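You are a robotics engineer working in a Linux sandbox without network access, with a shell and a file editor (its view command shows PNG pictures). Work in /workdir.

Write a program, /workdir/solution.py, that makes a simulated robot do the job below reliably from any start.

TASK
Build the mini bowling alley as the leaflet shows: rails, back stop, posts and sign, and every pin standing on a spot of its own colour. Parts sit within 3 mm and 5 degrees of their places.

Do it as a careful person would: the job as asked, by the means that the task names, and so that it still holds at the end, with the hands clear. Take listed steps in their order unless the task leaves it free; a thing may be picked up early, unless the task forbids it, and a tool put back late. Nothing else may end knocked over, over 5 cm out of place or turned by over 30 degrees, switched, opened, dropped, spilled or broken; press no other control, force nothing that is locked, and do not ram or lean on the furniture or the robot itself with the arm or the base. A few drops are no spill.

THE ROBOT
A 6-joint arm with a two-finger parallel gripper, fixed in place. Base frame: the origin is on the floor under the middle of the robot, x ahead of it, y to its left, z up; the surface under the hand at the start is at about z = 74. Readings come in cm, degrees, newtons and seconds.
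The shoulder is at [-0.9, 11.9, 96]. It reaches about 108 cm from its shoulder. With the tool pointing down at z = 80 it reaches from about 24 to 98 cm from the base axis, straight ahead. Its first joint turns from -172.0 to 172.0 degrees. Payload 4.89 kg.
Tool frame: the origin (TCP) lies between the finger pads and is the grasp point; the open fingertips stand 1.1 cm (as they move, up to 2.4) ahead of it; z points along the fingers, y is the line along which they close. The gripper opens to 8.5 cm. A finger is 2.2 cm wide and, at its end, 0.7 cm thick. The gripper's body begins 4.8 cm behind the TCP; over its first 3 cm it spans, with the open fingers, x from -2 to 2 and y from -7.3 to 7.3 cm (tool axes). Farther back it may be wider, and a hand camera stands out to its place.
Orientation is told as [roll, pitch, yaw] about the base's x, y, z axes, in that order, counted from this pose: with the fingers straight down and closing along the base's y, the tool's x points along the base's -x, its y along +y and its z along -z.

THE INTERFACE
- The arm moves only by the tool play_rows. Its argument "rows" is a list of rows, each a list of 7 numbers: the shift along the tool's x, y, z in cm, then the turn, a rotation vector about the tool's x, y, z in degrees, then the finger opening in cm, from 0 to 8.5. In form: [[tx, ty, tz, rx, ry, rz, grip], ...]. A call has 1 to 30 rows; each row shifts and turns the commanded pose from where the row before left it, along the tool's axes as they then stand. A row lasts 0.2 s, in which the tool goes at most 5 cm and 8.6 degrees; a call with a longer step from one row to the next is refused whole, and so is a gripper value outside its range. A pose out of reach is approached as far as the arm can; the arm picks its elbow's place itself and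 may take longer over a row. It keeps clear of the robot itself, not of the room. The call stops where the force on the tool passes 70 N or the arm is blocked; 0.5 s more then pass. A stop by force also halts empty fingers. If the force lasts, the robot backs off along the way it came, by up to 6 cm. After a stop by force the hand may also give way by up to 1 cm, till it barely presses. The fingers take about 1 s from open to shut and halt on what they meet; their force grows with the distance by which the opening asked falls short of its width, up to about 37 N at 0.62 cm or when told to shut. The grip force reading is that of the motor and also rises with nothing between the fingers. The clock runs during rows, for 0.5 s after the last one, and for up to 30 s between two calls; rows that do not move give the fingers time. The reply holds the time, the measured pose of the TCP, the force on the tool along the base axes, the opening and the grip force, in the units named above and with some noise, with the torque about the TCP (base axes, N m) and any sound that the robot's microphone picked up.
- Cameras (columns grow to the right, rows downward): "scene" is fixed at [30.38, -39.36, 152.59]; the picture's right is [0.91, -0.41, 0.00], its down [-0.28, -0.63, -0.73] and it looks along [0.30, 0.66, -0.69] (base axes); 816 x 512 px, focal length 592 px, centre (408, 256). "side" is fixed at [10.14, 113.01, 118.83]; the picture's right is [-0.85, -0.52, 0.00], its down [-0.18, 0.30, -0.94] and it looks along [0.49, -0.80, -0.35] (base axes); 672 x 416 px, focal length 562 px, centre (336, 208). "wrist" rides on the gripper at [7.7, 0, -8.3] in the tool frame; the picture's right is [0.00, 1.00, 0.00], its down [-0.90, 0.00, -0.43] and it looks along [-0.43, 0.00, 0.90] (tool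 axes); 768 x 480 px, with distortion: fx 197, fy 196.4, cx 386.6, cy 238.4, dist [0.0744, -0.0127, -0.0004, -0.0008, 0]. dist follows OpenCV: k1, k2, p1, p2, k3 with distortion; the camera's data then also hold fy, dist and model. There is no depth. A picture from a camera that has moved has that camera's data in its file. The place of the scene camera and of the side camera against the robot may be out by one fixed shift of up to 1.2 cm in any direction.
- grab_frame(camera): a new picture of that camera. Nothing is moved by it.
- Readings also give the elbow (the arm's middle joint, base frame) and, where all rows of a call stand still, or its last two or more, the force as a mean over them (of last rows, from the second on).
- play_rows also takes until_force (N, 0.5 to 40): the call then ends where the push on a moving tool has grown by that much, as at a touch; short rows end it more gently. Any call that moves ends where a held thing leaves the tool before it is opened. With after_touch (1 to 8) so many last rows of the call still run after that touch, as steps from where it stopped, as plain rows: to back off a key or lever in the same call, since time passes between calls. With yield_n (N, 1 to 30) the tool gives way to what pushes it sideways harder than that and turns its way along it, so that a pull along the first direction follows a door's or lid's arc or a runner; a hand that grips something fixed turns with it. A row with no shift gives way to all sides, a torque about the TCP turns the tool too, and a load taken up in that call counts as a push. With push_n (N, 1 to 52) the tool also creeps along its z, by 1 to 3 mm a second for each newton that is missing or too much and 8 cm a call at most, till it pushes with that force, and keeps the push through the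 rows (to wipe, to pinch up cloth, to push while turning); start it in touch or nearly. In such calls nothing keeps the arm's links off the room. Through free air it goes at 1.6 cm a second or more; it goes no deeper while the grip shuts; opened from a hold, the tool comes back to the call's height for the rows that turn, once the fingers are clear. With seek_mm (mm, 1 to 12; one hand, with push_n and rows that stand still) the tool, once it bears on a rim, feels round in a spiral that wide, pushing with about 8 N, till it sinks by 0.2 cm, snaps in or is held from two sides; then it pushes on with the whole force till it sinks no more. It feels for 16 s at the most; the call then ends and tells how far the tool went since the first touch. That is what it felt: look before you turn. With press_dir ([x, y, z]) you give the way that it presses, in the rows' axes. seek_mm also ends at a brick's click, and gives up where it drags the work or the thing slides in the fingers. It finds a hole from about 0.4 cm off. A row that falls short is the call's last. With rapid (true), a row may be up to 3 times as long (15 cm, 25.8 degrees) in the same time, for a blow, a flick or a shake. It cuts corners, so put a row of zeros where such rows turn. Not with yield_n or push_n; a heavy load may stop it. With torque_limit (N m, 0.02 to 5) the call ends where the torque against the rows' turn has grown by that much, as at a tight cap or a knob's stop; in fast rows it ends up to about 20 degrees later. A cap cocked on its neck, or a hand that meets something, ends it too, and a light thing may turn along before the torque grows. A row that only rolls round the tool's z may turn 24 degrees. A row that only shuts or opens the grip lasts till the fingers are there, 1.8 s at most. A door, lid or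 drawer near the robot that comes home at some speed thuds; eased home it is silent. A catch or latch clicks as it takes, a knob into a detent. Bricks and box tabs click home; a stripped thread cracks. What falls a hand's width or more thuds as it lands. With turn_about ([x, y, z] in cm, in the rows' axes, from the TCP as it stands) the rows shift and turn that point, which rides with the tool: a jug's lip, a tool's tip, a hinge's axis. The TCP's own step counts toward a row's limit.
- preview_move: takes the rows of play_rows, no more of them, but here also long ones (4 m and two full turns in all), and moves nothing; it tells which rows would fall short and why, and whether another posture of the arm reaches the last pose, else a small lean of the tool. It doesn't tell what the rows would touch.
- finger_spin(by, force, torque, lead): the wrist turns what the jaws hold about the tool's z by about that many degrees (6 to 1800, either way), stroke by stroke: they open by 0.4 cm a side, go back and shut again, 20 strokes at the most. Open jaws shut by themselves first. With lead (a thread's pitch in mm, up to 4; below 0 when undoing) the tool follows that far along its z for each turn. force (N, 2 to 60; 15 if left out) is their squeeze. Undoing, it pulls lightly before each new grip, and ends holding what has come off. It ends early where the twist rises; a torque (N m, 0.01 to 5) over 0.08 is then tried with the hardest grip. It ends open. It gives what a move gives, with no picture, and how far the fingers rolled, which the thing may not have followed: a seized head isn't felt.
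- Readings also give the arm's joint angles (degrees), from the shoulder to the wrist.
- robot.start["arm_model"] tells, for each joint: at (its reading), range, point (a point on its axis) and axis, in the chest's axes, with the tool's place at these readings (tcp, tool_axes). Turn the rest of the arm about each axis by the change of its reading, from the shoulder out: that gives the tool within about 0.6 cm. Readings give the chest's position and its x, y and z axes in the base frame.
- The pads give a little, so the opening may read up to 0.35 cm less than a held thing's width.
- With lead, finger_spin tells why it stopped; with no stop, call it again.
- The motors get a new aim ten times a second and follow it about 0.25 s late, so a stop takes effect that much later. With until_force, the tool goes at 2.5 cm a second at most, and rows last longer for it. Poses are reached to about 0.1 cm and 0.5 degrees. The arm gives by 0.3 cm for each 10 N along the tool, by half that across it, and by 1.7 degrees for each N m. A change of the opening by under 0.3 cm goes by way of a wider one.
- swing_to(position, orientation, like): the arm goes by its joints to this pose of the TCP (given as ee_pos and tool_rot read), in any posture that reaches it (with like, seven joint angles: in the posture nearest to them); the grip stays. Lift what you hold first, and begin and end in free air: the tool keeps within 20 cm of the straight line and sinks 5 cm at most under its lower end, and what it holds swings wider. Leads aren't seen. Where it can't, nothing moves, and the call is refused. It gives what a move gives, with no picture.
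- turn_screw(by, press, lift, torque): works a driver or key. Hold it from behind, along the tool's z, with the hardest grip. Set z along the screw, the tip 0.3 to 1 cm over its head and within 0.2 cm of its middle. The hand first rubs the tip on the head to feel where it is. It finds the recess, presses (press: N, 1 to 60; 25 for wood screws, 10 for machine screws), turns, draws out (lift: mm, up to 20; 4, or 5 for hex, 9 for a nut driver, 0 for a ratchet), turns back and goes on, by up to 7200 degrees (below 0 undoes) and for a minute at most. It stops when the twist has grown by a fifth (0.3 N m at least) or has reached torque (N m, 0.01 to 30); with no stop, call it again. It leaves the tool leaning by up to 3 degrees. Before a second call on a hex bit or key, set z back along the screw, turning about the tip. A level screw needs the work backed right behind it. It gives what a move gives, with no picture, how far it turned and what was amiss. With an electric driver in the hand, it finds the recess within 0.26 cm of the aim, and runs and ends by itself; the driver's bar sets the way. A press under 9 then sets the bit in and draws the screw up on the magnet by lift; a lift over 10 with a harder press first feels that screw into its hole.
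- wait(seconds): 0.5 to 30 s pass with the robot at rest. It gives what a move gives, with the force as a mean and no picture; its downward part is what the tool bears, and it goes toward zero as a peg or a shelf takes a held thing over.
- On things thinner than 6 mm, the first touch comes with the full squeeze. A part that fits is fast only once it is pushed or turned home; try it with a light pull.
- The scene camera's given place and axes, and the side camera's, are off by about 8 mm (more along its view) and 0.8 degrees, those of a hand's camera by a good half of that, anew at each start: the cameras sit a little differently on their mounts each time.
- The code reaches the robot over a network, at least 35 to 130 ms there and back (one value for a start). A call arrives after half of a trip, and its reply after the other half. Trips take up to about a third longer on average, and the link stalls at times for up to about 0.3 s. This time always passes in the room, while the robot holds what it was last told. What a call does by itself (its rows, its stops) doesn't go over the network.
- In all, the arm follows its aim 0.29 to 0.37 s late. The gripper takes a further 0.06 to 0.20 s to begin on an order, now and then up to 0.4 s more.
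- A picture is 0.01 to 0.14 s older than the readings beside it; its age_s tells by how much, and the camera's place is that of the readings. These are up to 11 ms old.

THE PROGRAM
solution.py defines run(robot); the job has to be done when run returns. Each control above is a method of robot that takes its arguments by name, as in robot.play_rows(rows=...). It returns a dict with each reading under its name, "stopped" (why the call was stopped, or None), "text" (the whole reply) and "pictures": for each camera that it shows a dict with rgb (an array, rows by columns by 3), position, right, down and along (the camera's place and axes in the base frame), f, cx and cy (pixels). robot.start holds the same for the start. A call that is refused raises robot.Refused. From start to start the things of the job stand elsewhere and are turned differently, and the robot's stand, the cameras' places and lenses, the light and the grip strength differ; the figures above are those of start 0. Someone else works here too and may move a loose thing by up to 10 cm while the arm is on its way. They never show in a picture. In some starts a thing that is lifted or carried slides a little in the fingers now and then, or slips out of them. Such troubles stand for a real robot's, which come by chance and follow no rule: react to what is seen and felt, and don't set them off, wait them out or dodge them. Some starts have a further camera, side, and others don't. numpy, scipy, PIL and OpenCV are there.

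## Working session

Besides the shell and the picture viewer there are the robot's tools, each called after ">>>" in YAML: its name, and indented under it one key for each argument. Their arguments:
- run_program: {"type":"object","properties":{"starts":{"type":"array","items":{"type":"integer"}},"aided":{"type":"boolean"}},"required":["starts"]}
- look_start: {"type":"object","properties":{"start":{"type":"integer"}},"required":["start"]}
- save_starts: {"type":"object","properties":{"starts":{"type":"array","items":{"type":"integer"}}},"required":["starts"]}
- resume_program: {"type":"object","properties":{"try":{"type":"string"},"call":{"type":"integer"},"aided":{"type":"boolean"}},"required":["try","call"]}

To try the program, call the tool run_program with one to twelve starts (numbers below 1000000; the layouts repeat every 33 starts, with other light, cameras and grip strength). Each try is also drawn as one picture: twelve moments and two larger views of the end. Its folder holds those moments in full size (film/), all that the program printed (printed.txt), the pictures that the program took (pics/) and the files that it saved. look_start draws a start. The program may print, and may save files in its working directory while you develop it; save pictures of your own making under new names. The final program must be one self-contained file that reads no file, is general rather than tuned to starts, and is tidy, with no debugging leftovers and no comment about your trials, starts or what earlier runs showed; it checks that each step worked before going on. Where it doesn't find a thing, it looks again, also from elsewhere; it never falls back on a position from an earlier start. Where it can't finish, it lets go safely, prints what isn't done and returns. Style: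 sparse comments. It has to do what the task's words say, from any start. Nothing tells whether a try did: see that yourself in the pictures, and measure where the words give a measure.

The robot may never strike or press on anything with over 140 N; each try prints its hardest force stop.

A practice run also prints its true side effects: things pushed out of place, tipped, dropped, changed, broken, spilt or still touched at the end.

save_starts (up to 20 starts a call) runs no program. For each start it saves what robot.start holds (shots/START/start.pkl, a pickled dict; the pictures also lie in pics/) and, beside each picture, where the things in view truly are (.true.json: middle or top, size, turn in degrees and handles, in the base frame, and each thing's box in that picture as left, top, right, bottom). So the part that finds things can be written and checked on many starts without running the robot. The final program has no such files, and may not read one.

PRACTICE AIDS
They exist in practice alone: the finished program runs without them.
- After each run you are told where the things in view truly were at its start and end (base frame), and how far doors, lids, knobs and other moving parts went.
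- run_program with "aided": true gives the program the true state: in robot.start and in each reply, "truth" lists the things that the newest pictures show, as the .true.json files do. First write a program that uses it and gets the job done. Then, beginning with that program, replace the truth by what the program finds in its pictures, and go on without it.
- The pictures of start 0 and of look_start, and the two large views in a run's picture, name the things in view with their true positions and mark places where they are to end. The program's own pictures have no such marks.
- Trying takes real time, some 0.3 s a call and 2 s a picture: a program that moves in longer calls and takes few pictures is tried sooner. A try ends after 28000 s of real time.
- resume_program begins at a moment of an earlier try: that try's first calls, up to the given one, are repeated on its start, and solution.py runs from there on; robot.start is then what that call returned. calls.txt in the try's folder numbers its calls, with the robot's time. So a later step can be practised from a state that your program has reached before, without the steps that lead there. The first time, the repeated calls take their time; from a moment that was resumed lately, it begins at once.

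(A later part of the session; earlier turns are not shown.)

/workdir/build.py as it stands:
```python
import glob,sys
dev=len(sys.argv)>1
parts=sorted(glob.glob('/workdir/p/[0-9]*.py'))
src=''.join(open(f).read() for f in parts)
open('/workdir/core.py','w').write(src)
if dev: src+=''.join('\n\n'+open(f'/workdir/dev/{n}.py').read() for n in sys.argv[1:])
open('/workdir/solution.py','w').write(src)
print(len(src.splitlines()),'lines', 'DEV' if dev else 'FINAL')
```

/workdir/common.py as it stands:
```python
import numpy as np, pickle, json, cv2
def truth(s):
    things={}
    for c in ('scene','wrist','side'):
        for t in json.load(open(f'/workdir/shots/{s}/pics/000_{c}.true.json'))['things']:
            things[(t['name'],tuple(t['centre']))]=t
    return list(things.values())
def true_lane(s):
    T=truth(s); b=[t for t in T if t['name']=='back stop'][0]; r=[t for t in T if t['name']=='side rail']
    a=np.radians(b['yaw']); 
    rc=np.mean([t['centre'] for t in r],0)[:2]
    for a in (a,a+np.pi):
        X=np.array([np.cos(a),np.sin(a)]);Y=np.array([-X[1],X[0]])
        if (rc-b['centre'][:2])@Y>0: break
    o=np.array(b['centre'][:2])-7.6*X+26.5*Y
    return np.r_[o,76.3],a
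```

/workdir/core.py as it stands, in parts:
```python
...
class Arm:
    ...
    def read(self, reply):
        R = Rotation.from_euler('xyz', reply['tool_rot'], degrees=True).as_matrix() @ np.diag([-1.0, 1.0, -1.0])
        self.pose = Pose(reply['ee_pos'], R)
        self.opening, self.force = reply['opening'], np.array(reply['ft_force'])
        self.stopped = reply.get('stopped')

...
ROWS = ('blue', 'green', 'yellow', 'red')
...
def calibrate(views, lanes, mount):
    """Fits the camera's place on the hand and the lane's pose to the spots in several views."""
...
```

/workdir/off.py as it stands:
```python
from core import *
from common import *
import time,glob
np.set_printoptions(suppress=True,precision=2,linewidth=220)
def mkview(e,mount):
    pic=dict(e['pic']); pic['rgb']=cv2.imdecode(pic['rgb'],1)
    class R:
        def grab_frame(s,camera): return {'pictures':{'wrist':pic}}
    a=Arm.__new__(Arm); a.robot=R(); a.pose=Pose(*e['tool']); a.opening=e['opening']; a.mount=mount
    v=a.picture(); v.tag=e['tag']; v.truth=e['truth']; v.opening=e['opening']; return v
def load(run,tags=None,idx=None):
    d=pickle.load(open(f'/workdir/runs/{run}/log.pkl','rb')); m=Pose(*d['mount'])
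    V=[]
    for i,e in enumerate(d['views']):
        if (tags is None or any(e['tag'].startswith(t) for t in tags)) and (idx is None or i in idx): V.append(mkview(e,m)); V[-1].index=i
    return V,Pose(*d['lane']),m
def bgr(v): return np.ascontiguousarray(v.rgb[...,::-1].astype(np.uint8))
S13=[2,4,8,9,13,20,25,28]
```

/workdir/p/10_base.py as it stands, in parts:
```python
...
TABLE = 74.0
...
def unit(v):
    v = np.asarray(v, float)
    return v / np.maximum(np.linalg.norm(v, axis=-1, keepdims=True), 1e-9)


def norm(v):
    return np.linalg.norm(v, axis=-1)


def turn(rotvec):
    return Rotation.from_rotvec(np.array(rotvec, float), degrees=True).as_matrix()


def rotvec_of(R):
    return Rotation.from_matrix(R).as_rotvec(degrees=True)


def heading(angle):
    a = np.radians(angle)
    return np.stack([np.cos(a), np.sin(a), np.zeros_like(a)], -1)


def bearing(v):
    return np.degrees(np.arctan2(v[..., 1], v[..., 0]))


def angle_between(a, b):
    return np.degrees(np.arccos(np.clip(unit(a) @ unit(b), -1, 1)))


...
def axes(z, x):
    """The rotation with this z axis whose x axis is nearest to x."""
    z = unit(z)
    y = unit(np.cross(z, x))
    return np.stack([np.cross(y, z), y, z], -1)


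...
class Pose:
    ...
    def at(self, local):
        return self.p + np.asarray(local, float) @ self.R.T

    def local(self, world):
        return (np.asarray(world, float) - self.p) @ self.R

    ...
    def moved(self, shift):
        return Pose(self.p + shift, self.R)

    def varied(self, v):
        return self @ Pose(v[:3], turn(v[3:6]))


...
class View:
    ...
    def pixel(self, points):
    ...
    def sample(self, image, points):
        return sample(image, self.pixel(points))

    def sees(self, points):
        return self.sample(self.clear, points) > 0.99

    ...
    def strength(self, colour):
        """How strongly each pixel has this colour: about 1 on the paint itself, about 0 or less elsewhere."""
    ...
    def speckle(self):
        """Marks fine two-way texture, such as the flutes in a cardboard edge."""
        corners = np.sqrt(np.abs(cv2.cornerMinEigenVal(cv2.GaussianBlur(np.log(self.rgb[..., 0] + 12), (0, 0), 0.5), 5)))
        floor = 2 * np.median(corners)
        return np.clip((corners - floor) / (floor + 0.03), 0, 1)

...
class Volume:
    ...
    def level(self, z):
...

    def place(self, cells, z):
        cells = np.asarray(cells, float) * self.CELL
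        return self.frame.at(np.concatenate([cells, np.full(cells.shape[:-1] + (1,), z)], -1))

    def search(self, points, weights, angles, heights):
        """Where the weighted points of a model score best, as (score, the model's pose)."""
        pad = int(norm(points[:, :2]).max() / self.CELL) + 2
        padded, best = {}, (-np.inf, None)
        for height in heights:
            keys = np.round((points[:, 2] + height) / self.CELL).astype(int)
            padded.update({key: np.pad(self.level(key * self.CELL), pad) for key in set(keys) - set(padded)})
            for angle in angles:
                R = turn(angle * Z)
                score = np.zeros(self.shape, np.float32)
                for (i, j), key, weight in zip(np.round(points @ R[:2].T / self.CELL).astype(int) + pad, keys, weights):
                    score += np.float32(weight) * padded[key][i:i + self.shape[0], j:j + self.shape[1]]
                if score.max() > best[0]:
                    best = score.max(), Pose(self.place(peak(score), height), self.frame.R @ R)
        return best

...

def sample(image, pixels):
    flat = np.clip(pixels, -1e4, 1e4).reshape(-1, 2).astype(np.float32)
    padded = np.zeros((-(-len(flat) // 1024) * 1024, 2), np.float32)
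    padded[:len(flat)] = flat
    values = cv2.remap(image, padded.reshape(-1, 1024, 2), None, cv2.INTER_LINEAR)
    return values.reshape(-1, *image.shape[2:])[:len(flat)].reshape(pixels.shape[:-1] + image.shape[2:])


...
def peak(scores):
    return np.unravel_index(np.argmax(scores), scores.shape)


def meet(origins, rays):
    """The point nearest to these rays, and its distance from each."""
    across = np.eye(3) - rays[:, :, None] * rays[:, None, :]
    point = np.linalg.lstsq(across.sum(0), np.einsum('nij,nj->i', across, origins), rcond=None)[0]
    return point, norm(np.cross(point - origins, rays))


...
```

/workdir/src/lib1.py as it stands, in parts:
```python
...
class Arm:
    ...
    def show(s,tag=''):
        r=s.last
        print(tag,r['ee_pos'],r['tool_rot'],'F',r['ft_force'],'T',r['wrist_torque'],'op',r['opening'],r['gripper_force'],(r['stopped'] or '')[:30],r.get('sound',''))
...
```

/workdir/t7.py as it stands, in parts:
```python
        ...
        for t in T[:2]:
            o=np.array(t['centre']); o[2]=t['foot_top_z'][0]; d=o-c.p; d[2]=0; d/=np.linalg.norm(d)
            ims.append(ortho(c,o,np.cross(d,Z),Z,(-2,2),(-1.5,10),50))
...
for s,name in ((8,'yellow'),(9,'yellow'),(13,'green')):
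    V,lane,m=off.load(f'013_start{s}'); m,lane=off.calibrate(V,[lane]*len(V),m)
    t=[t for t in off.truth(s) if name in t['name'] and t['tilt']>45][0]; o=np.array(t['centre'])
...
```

View /workdir/v/a.png

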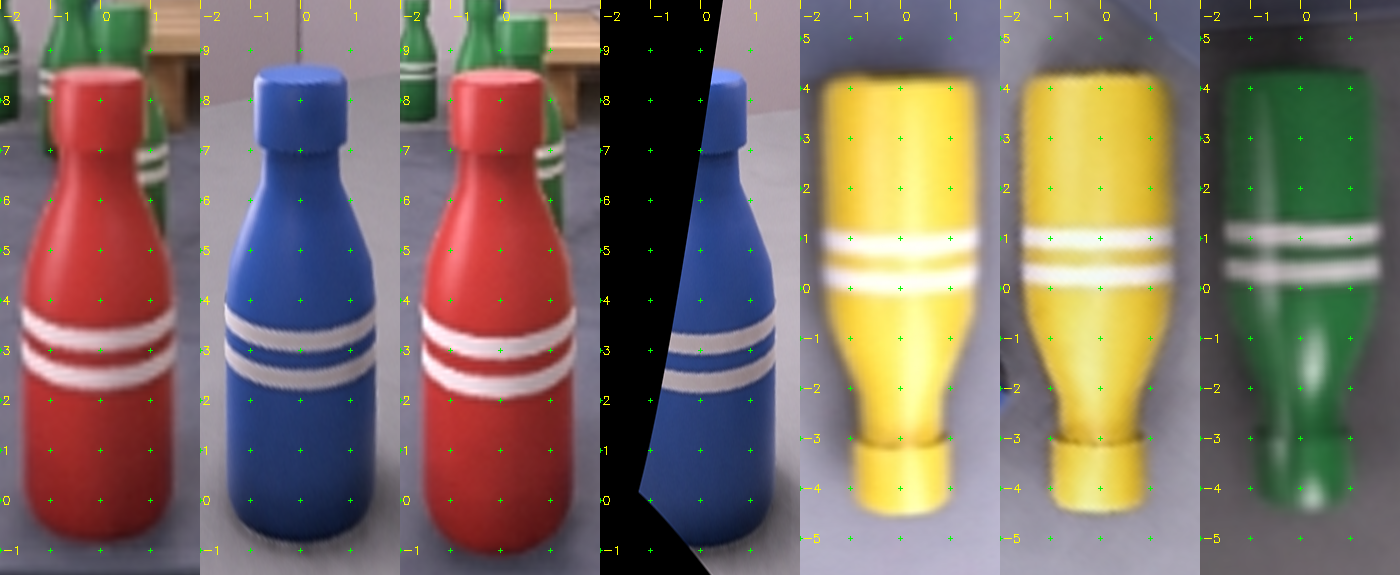

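```bash
cd /workdir && python - <<'EOF'
s=open('p/10_base.py').read()
old=s[s.index("    def search(self, points, weights, angles, heights):"):s.index("def sample(image, pixels):")]
new='''    def search(self, points, weights, angles, heights, least, apart=2.0):
        """Yields (score, pose) where the weighted points of a model score at least `least`, the best first."""
        pad = int(norm(points[:, :2]).max() / self.CELL) + 2
        poses = [Pose(height * Z, turn(angle * Z)) for height in heights for angle in angles]
        padded, best, which = {}, np.full(self.shape, -1, np.float32), np.zeros(self.shape, int)
        for index, pose in enumerate(poses):
            score = np.zeros(self.shape, np.float32)
            for (i, j, k), weight in zip(np.round(pose.at(points) / self.CELL).astype(int) + [pad, pad, 0], weights):
                if k not in padded:
                    padded[k] = np.pad(self.level(k * self.CELL), pad)
                score = cv2.scaleAdd(padded[k][i:i + self.shape[0], j:j + self.shape[1]], float(weight), score)
            which[score > best] = index
            best = np.maximum(best, score)
        while best.max() >= least:
            cell = peak(best)
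            pose = poses[which[cell]].moved(np.r_[cell, 0] * self.CELL)
            yield float(best[cell]), self.frame @ pose
            for x, y, _ in np.round(pose.at(np.r_[points[weights > 0], [[0, 0, 0]]]) / self.CELL).astype(int):
                cv2.circle(best, (int(y), int(x)), int(apart / self.CELL), -1, -1)


'''
s=s.replace(old,new)
old=s[s.index("    def place(self, cells, z):"):s.index("    def search(self, points, weights, angles, heights, least")]
s=s.replace(old,'')
s=s.replace('''def meet(origins, rays):''','''def robust_solve(design, target, scale, prior, start):
    """Least squares that shrugs off outliers; `prior` is how far each unknown, begun at `start`, may stray."""
    weight = np.ones(len(target))
    for spread in scale * np.array([4, 2, 1, 1]):
        A = np.r_[design * weight[:, None] / scale, np.diag(1 / np.asarray(prior, float))]
        v = np.linalg.lstsq(A, np.r_[target * weight / scale, -np.asarray(start) / prior], rcond=None)[0]
        weight = 1 / np.sqrt(1 + ((design @ v - target) / spread) ** 2)
    return v, np.abs(design @ v - target)


def meet(origins, rays):''')
open('p/10_base.py','w').write(s)
EOF
cat > p/40_parts.py <<'EOF'


# ---------------------------------------------------------------- the parts

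class Solid:
    """A box, rounded by a radius, that the hand keeps clear of."""

    def __init__(self, pose, low, high, radius=0.0):
        low, high = np.array(low, float), np.array(high, float)
        self.pose, self.half, self.radius = pose @ Pose((low + high) / 2), (high - low) / 2, radius

    def distance(self, points):
        q = np.abs(self.pose.local(points)) - self.half
        return norm(np.maximum(q, 0)) + np.minimum(q.max(-1), 0) - self.radius


def nudge(pose, pivot, v):
    """The pose shifted by v[:3] and turned by v[3:6] about `pivot`, all in its own axes."""
    return pose @ Pose(pivot + v[:3], turn(v[3:6])) @ Pose(-pivot)


def motion_rows(points, normals, pivot):
    """How far points move along their normals with each part of a nudge."""
    return np.c_[normals, np.radians(np.cross(points - pivot, normals))]


class Rod:
    """A turned part. Its frame lies in the middle of its foot, with z along its axis."""

    def __init__(self, name, colour, outline):
        self.name, self.colour, self.outline = name, colour, np.array(outline, float)
        self.length, self.radius = self.outline[-1, 1], self.outline[:, 0].max()
        edges = np.diff(self.outline, axis=0)
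        slopes = bearing(edges) - 90
        rings = []
        for start, edge, slope, after in zip(self.outline, edges, slopes, np.r_[slopes[1:], 90]):
            rings += [(*(start + t * edge), slope) for t in np.linspace(0, 1, int(norm(edge) / 0.3) + 2)]
            rings += [(*(start + edge), a) for a in np.arange(slope, after, 12)[1:]]
        r, h, slope = (column[:, None, None] for column in np.array(rings).T)
        around = heading(np.arange(0, 360, 7.5))
        self.skin = r * around + h * Z
        self.normals = np.cos(np.radians(slope)) * around + np.sin(np.radians(slope)) * Z

    def width(self, h):
        return 2 * np.interp(h, self.outline[1:-1, 1], self.outline[1:-1, 0])

    def balls(self):
        h = np.linspace(0.6 * self.radius, self.length - 0.5, 9)
        return np.c_[0 * h, 0 * h, h, np.maximum(self.width(h), self.width(h + 1)) / 2]

    def solids(self, pose):
        body = self.outline[self.outline[:, 0] > 0.9 * self.radius, 1].max()
        top = self.width(self.length - 0.6) / 2
        return [Solid(pose, 0.5 * self.radius * Z, (body - 0.4) * Z, self.radius),
                Solid(pose, (body - 0.4) * Z, (self.length - 0.4) * Z, top + 0.05)]

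    def edges(self, view, pose, span):
        """Points of the outline as seen in a view, their normals, and how far out from them the edge shows."""
        facing = ((self.skin - pose.local(view.pose.p)) * self.normals).sum(-1) > 0
        rim = facing != np.roll(facing, 1, 1)
        rim[1:] |= facing[1:] != facing[:-1]
        points, normals = self.skin[rim], self.normals[rim]
        rays = unit(points - pose.local(view.pose.p))
        normals = unit(normals - rays * (normals * rays).sum(-1, keepdims=True))
        keep = np.unique(np.round(view.pixel(pose.at(points)) / 2), axis=0, return_index=True)[1]
        points, normals = points[keep], normals[keep]
        t = np.arange(-min(span, 0.9 * self.radius), span + 0.01, 0.04)
        pixels = view.pixel(pose.at(points[:, None] + normals[:, None] * t[:, None]))
        paint = sample(view.paint(self.colour), pixels)
        rough = t[np.argmax(np.cumsum(paint - 0.5, 1), 1)]
        slope = (np.gradient(sample(view.rgb, pixels), axis=1) ** 2).sum(-1) + 1e-6
        slope *= np.exp(-((t - rough[:, None]) / 0.2) ** 2)
        inner = t < rough[:, None]
        good = (sample(view.clear, pixels).min(1) > 0.99) & (inner.sum(1) > 2) & (rough < span - 0.1) \
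            & (np.abs(paint - inner).mean(1) < 0.2)
        return points[good], normals[good], (slope @ t / slope.sum(1))[good]

    def fit(self, views, pose, prior=(2, 2, 2, 20, 20), pivot=None, spans=(0.9, 0.6, 0.45, 0.45)):
        """The pose that matches the outline in these views, or None."""
        pivot = self.length / 2 * Z if pivot is None else pivot
        total = np.zeros(7)
        for span in spans:
            found = [self.edges(view, pose, span) for view in views]
            points, normals, offsets = (np.concatenate(column) for column in zip(*found))
            if len(offsets) < 12:
                return None
            design = np.c_[motion_rows(points, normals, pivot), np.ones(len(offsets))]
            v, miss = robust_solve(design, offsets, 0.05, np.r_[prior, 1e-3, 0.02], total)
            pose, total[:6] = nudge(pose, pivot, v), total[:6] + v[:6]
        return pose if np.median(miss) < 0.06 else None

    def cover(self, view, pose, others=()):
        """What share of the part's inside shows its colour, or None where too little of it is in sight."""
        h = np.linspace(0.7, self.length - 0.5, 12)[:, None]
        across = unit(np.cross(pose.z, pose.p - view.pose.p))
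        points = np.concatenate([pose.p + h * pose.z + side * 0.3 * self.width(h) * across for side in (-1, 0, 1)])
        own = view.sample(view.paint(self.colour), points) > 0.5
        free = view.sees(points)
        for colour in set(others) - {self.colour}:
            free &= own | (view.sample(view.paint(colour), points) < 0.5)
        return own[free].mean() if free.mean() > 0.4 else None


class Panel:
    """A cardboard part. Its frame lies in the middle of its lower edge, with x along it and z up."""
    FLUTE = 0.765

    def __init__(self, name, top_line, grip_at=0.0, thickness=0.3):
        self.name, self.top_line, self.grip_at, self.thickness = name, np.array(top_line, float), grip_at, thickness
        self.half = self.top_line[-1, 0]

    def top(self, s, w=0.0):
        s, w = np.broadcast_arrays(s, w)
        return np.stack([s, w, np.interp(s, *self.top_line.T)], -1)

    def balls(self):
        top = self.top(np.linspace(-self.half, self.half, int(self.half) + 2))
        return np.c_[np.r_[top, top * [1, 1, 0] + 0.3 * Z], np.full(2 * len(top), self.thickness / 2 + 0.15)]

    def solids(self, pose):
        spans = zip(self.top_line, self.top_line[1:])
        return [Solid(pose, (a[0], 0, 0), (b[0], 0, max(a[1], b[1])), self.thickness / 2) for a, b in spans]

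    def search(self, speckle, least):
        on = self.top(np.linspace(0.5 - self.half, self.half - 0.5, 16))
        beside = np.r_[on[::3] + 1.6 * Y, on[1::3] - 1.6 * Y]
        beyond = self.top(np.outer([-1, 1], self.half + np.array([0.9, 1.8])).ravel())
        weights = np.r_[np.full(16, 1 / 16), np.full(len(beside), -0.7 / len(beside)), np.full(4, -1 / 16)]
        angles = np.arange(0, 180 if self.top_line[0, 1] == self.top_line[-1, 1] else 360, 36 / self.half)
        return speckle.search(np.r_[on, beside, beyond], weights, angles, TABLE + np.arange(0, 2.5, 0.4), least)

    def ripple(self, view, pose, w):
        """The flutes' complex strength along the top edge (rows) at these offsets across it (columns)."""
        s = np.arange(0.3 - self.half, self.half - 0.3, self.FLUTE / 8)
        pixels = view.pixel(pose.at(self.top(s[:, None], w)))
        light = np.sqrt(sample(view.rgb, pixels)[..., 0] + 8)
        light -= cv2.blur(light, (1, 8))
        seen = cv2.erode(sample(view.clear, pixels).min(1)[:, None], np.ones((9, 1))) > 0.99
        return s, light * seen * np.exp(-2j * np.pi * s / self.FLUTE)[:, None], seen[:, 0]

    def sightings(self, view, pose, span):
        """Places along the top edge, and how far across from them the flutes show."""
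        w = np.arange(-span - 0.3, span + 0.31, 0.05)
        s, ripple, seen = self.ripple(view, pose, w)
        found = []
        for i in range(0, len(s) - 32, 12):
            window = np.hanning(34)[1:-1] * seen[i:i + 32]
            energy = np.abs(window @ ripple[i:i + 32] / 16) ** 2
            middle = np.argmax(np.convolve(energy, np.ones(7), 'same'))
            near = np.abs(w - w[middle]) < 0.33
            if window.sum() > 14 and abs(w[middle]) <= span and energy[near].mean() > 0.002 + 3 * np.median(energy[~near]):
                found.append((s[i + 16], energy[near] @ w[near] / energy[near].sum()))
        return np.reshape(found, (-1, 2)).T

    def fit(self, views, pose, spans=(1.0, 0.6, 0.6)):
        """The pose that matches the top edge in views from both sides, or None. It stays as it is lengthwise."""
        pivot, total = self.top(0.0), np.zeros(6)
        for span in spans:
            points, normals, offsets = [], [], []
            for view in views:
                s, w = self.sightings(view, pose, span)
                points.append(self.top(s))
                normals.append(unit(np.cross(self.top(s + 0.5) - self.top(s - 0.5),
                                             self.top(s, w) - pose.local(view.pose.p))))
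                offsets.append(w * normals[-1][:, 1])
            if sorted(map(len, points))[-2] < 0.3 * self.half:
                return None
            design = motion_rows(np.concatenate(points), np.concatenate(normals), pivot)
            v, miss = robust_solve(design, np.concatenate(offsets), 0.05, (1e-3, 2, 2, 1e-3, 10, 10), total)
            pose, total = nudge(pose, pivot, v), total + v
        return pose if np.median(miss) < 0.07 else None

    def end_shifts(self, view, pose):
        """How far along each end of the top edge that shows against a bluer ground lies from where it should."""
        t = np.arange(-1.8, 1.81, 0.04)
        shifts = []
        for end in (-1, 1):
            pixels = view.pixel(pose.at(self.top(end * (self.half + t[:, None]), np.array([-0.08, 0, 0.08]))))
            rgb = sample(view.rgb, pixels).mean(1)
            brown = (rgb[:, 0] - rgb[:, 2]) / (rgb.sum(1) + 30)
            ground, card = np.median(brown[-12:]), np.median(brown[:25])
            if sample(view.clear, pixels).min() > 0.99 and card - ground > 0.05:
                shifts.append((end, end * t[np.argmax(np.cumsum(np.clip((brown - ground) / (card - ground), 0, 1) - 0.4))]))
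        return shifts

    def beat(self, view, pose):
        """The flutes' strength and phase over all of the edge that shows, as one complex number."""
        w = np.arange(-0.4, 0.41, 0.05)
        s, ripple, seen = self.ripple(view, pose, w)
        across = ripple.sum(0) / max(seen.sum(), 40)
        energy = np.abs(across) ** 2 + 1e-9
        return across @ np.tanh((w - energy @ w / energy.sum()) / 0.06)


PIN_OUTLINE = [(0, 0), (1.35, 0), (1.48, 0.15), (1.48, 4.0), (1.42, 4.6), (1.27, 5.2), (1.03, 5.85), (0.82, 6.4),
               (0.74, 6.85), (0.74, 7.25), (0.9, 7.27), (0.9, 8.4), (0.82, 8.5), (0, 8.5)]
PINS = {colour: Rod(colour + ' pin', colour, PIN_OUTLINE) for colour in ROWS}
POST = Rod('post', 'wood', [(0, 0), (0.4, 0), (0.5, 0.15), (0.5, 13.35), (0.4, 13.5), (0, 13.5)])
RAIL = Panel('rail', [(-19.2, 6.1), (-6.7, 6.1), (2.9, 3.1), (19.2, 3.1)], grip_at=-3.0)
BACK_STOP = Panel('back stop', [(-11.4, 8.2), (11.4, 8.2)])
SIGN = Panel('sign', [(-6.2, 5.4), (6.2, 5.4)], thickness=1.6)
EOF
python build.py >/dev/null; cat > t8.py <<'EOF'
from off import *
rng=np.random.default_rng(0); E=[]; prof=[]
for s in S13:
    V,lane,m=load(f'013_start{s}'); m,lane=calibrate(V,[lane]*len(V),m); V=V[7:]
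    T=truth(s); print('==',s)
    for t in T:
        c=np.array(t['centre']); foot=np.r_[c[:2],t['foot_top_z'][0]]
        if t['tilt']>3: continue
        if 'pin' in t['name'] or 'post' in t['name']:
            k=POST if 'post' in t['name'] else PINS[t['name'].split()[0]]
            W=[v for v in V if v.sees(c) and v.sees(foot)]
            t0=time.time(); p=k.fit(W,Pose(foot+rng.normal(0,0.25,3)))
            if p is None: print('  fail',t['name'],len(W)); continue
            E.append(np.r_[p.at(k.length/2*Z)-foot-k.length/2*Z,angle_between(p.z,Z),k is POST])
            if k is POST: print('  post',E[-1],len(W),[k.cover(v,p) for v in W][:3],'%.2fs'%(time.time()-t0))
            else:
                for v in W:
                    a,n,o=k.edges(v,Pose(np.r_[p.at(4*Z)[:2],foot[2]]),0.45); prof+=list(zip(a[:,2],n[:,2],o))
        elif 'rail' in t['name'] or 'back' in t['name'] or 'sign' in t['name']:
            k={'side':RAIL,'back':BACK_STOP,'stri':SIGN}[t['name'][:4]]
            p0=Pose(foot,turn((t['yaw']+180*(k is RAIL))*Z)); p=k.fit(V,p0.varied([0,0.3,0.3,0,0,1]))
            if p is None: print('  fail',k.name); continue
            print('  ',k.name,p0.local(p.p),rotvec_of(p0.R.T@p.R),[[round(float(x),2) for v in V for e,x in k.end_shifts(v,p) if e==ee][:6] for ee in(-1,1)] if k is not SIGN else '')
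E=np.array(E); P=E[E[:,4]==0]; print('pins',len(P),P.mean(0),P.std(0),np.abs(P).max(0))
prof=np.array(prof)
for h in np.arange(0,8.6,0.5):
    q=prof[np.abs(prof[:,0]-h)<0.25]; print(h,len(q),'%.2f'%np.median(q[:,2]) if len(q) else '',end=' | ')
EOF
python t8.py
```

```text
== 2
   rail [ 0.   -0.14  0.01] [-0.    0.06 -0.01] [[-0.48, -1.48, -1.16, 0.2, 0.04, 0.44], [-0.36, -0.36, -0.44, -0.12, -0.12, -0.36]]
   rail [ 0.   -0.14 -0.03] [-0.    0.07  0.  ] [[-0.84, -0.56, -0.0], [-0.64, -0.4, -0.2, -0.16, -0.32, 0.44]]
   back stop [ 0.03 -0.08 -0.05] [ 0.   -0.18  0.05] [[-0.64, -0.44, 0.16, 0.56], []]
  post [-0.04  0.04 -0.11  0.28  1.  ] 6 [np.float64(1.0), np.float64(1.0), np.float64(1.0)] 0.13s
  post [-0.01  0.06 -0.12  0.26  1.  ] 6 [np.float64(1.0), np.float64(1.0), np.float64(1.0)] 0.11s
  fail blue bottle pin 13
== 4
   rail [ 0.01 -0.17  0.02] [ 0.   -0.04 -0.01] [[0.84, -0.24, -0.92, 0.12, -0.04, 0.16], [-0.52, -0.36, -0.4, -0.08, -0.2, -0.44]]
   rail [ 0.01 -0.14 -0.  ] [ 0.   -0.04 -0.01] [[-0.72, -0.8, -0.04], [-0.6, -0.4, -0.08, -0.28, 1.16, -0.28]]
   back stop [-0.02 -0.05 -0.06] [-0.    0.18  0.02] [[-1.4, -0.52, 0.04, 0.48], []]
  post [-0.01 -0.04 -0.13  0.11  1.  ] 6 [np.float64(1.0), np.float64(1.0), np.float64(1.0)] 0.16s
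  post [-0.07  0.04 -0.21  0.3   1.  ] 6 [np.float64(1.0), np.float64(1.0), np.float64(1.0)] 0.11s
   sign [-0.01 -0.05  0.14] [-0.    0.22 -0.06] 
== 8
   rail [ 0.   -0.14  0.  ] [-0.    0.06 -0.05] [[-0.68, -0.32, -0.92, 0.12, -0.0, 0.52], [-0.44, -0.56, -0.16, -0.2, -0.36, 0.76]]
   rail [ 0.   -0.16 -0.04] [-0.    0.09 -0.03] [[-0.56, -0.84, -0.0], [-0.36, -0.12, -0.2, -0.32, 0.4, 0.72]]
   back stop [ 0.04 -0.12 -0.1 ] [ 0.   -0.26 -0.01] [[-0.56, -0.44, 0.08, 0.48], []]
  post [-0.03  0.01 -0.13  0.11  1.  ] 6 [np.float64(1.0), np.float64(1.0), np.float64(1.0)] 0.11s
  post [-0.04  0.02 -0.13  0.09  1.  ] 6 [np.float64(1.0), np.float64(1.0), np.float64(1.0)] 0.07s
   sign [ 0.12 -0.07  0.27] [ 0.01 -1.24 -0.31] 
== 9
   rail [ 0.02 -0.11  0.01] [ 0.   -0.14  0.04] [[-0.48, -1.44, -0.28, -0.88, 0.16, 0.04], [-0.52, -0.44, -0.4, -0.4, -0.4, -0.08]]
   rail [ 0.01 -0.12 -0.02] [ 0.   -0.1   0.04] [[-0.4, -0.68, 0.08], [-0.48, -0.32, -0.08, -0.2, -0.36, 0.96]]
   back stop [-0.01 -0.07 -0.05] [-0.    0.15  0.07] [[-0.44, -0.4, 0.16, 0.56], []]
  post [ 0.    0.04 -0.14  0.22  1.  ] 6 [np.float64(1.0), np.float64(1.0), np.float64(1.0)] 0.12s
  post [ 0.01  0.06 -0.1   0.44  1.  ] 6 [np.float64(1.0), np.float64(1.0), np.float64(1.0)] 0.11s
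== 13
   rail [ 0.02 -0.2  -0.09] [ 0.   -0.16  0.07] [[-0.92, -0.24, -1.12, 0.16, -0.0, 0.48], [-0.32, -0.56, -0.08, -0.2, -0.32]]
   rail [ 0.01 -0.17 -0.13] [ 0.   -0.09  0.06] [[-0.48, -0.04], [-0.4, -0.12, -0.2, -0.32]]
   back stop [-0.04 -0.06 -0.19] [-0.    0.33  0.13] [[-0.56, 0.08, 0.44], []]
  post [-0.65  0.1  -0.24  6.38  1.  ] 5 [np.float64(0.8888888888888888), np.float64(1.0), np.float64(1.0)] 0.12s
  post [ 0.07  0.07 -0.32  0.41  1.  ] 5 [np.float64(1.0), np.float64(1.0), np.float64(1.0)] 0.08s
   sign [ 0.12 -0.04 -0.02] [ 0.01 -1.25  0.89] 
== 20
   rail [ 0.   -0.1   0.01] [-0.    0.05 -0.06] [[-0.48, -0.28, -0.96, 0.08, -0.0, 0.16], [-0.76, -0.52, -0.44, -0.36, -0.16, -0.24]]
   rail [-0.   -0.12 -0.03] [-0.    0.12 -0.03] [[-0.48, -0.84, -0.0], [-0.44, -0.28, -0.04, -0.2, -0.28, 0.48]]
   back stop [ 0.05 -0.1  -0.08] [ 0.   -0.33  0.01] [[-0.76, -0.4, 0.08, 0.4], []]
  post [-0.64  0.34  0.04  7.13  1.  ] 6 [np.float64(1.0), np.float64(0.8888888888888888), np.float64(0.8611111111111112)] 0.13s
  post [-0.01  0.04 -0.18  0.26  1.  ] 6 [np.float64(1.0), np.float64(1.0), np.float64(1.0)] 0.09s
   sign [-0.02 -0.05  0.16] [-0.    0.25 -0.04] 
  fail blue bottle pin 7
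== 25
   rail [ 0.01 -0.12 -0.01] [ 0.   -0.06 -0.03] [[-0.72, -0.2, -0.88, 0.08, -0.0, 0.48], [-0.4, -0.4, -0.2, -0.28, -0.4, 0.84]]
   rail [ 0.01 -0.14 -0.05] [ 0.   -0.05  0.01] [[-0.28, -0.64, -0.0], [-0.28, -0.12, -0.24, -0.4, 0.28, 0.2]]
   back stop [ 0.02 -0.08 -0.09] [ 0.   -0.08 -0.03] [[-0.4, 0.08, 0.48], []]
  post [-0.    0.05 -0.17  0.41  1.  ] 6 [np.float64(1.0), np.float64(1.0), np.float64(1.0)] 0.13s
  fail dowel post 7
   sign [ 0.2  -0.01  0.11] [ 0.02 -2.05  0.2 ] 
== 28
   rail [ 0.01 -0.11 -0.09] [-0.    0.02 -0.04] [[-0.72, -0.4, -0.24, -0.92, 0.08, -0.04], [-0.4, -0.4, -0.08, -0.2, -0.4, 1.0]]
   rail [ 0.   -0.13 -0.14] [-0.    0.04 -0.03] [[-0.6, -0.96, -0.04], [-0.36, -0.04, -0.2, -0.44, 0.44, 0.56]]
   back stop [-0.05 -0.07 -0.14] [-0.    0.37  0.17] [[-0.32, -0.48, -1.04, 0.56], []]
  post [ 0.02  0.02 -0.21  0.44  1.  ] 6 [np.float64(1.0), np.float64(1.0), np.float64(1.0)] 0.07s
  post [ 0.22  0.19 -1.58  4.17  1.  ] 6 [np.float64(0.9722222222222222), np.float64(1.0), np.float64(1.0)] 0.05s
   sign [-0.01 -0.04 -0.01] [-0.    0.17  0.61] 
pins 67 [0.   0.03 0.08 0.45 0.  ] [0.03 0.03 0.07 0.27 0.  ] [0.11 0.09 0.22 1.29 0.  ]
0.0 7087 -0.10 | 0.5 943 -0.09 | 1.0 424 -0.08 | 1.5 620 -0.09 | 2.0 309 -0.11 | 2.5 195 -0.15 | 3.0 711 -0.13 | 3.5 1306 -0.08 | 4.0 2613 -0.03 | 4.5 2956 -0.02 | 5.0 2492 -0.04 | 5.5 1076 -0.06 | 6.0 1206 -0.05 | 6.5 1040 0.01 | 7.0 1031 0.14 | 7.5 1987 0.01 | 8.0 1311 0.00 | 8.5 6539 0.00 | 
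```

```bash
cd /workdir && cat > t9.py <<'EOF'
from off import *
ims=[]
for s in (2,20,13,25):
    V,lane,m=load(f'013_start{s}',idx=(8,23)); 
    for v,c in zip(V,('wood','blue')):
        st=v.strength(c); im=bgr(v)[:330,180:600]
        ims.append(np.hstack([im,cv2.applyColorMap((np.clip(st,0,1)*255).astype(np.uint8),cv2.COLORMAP_TURBO)[:330,180:600]]))
        f=np.log(v.rgb+4); print(s,c,'cast',np.median((f[...,[0,2]]-f[...,[1]]-v.chroma).reshape(-1,2),0))
im=np.vstack([np.hstack(ims[i:i+2]) for i in (0,2,4,6)])
bar=cv2.applyColorMap(np.tile(np.linspace(0,255,im.shape[1]).astype(np.uint8),(12,1)),cv2.COLORMAP_TURBO)
cv2.imwrite('v/a.png',np.vstack([im,bar]))
EOF
python t9.py
```

```text
2 wood cast [0.02 0.06]
2 blue cast [0.02 0.08]
20 wood cast [0.05 0.06]
20 blue cast [0.05 0.02]
13 wood cast [0.06 0.05]
13 blue cast [0.06 0.05]
25 wood cast [-0.05  0.13]
25 blue cast [-0.05  0.14]
```

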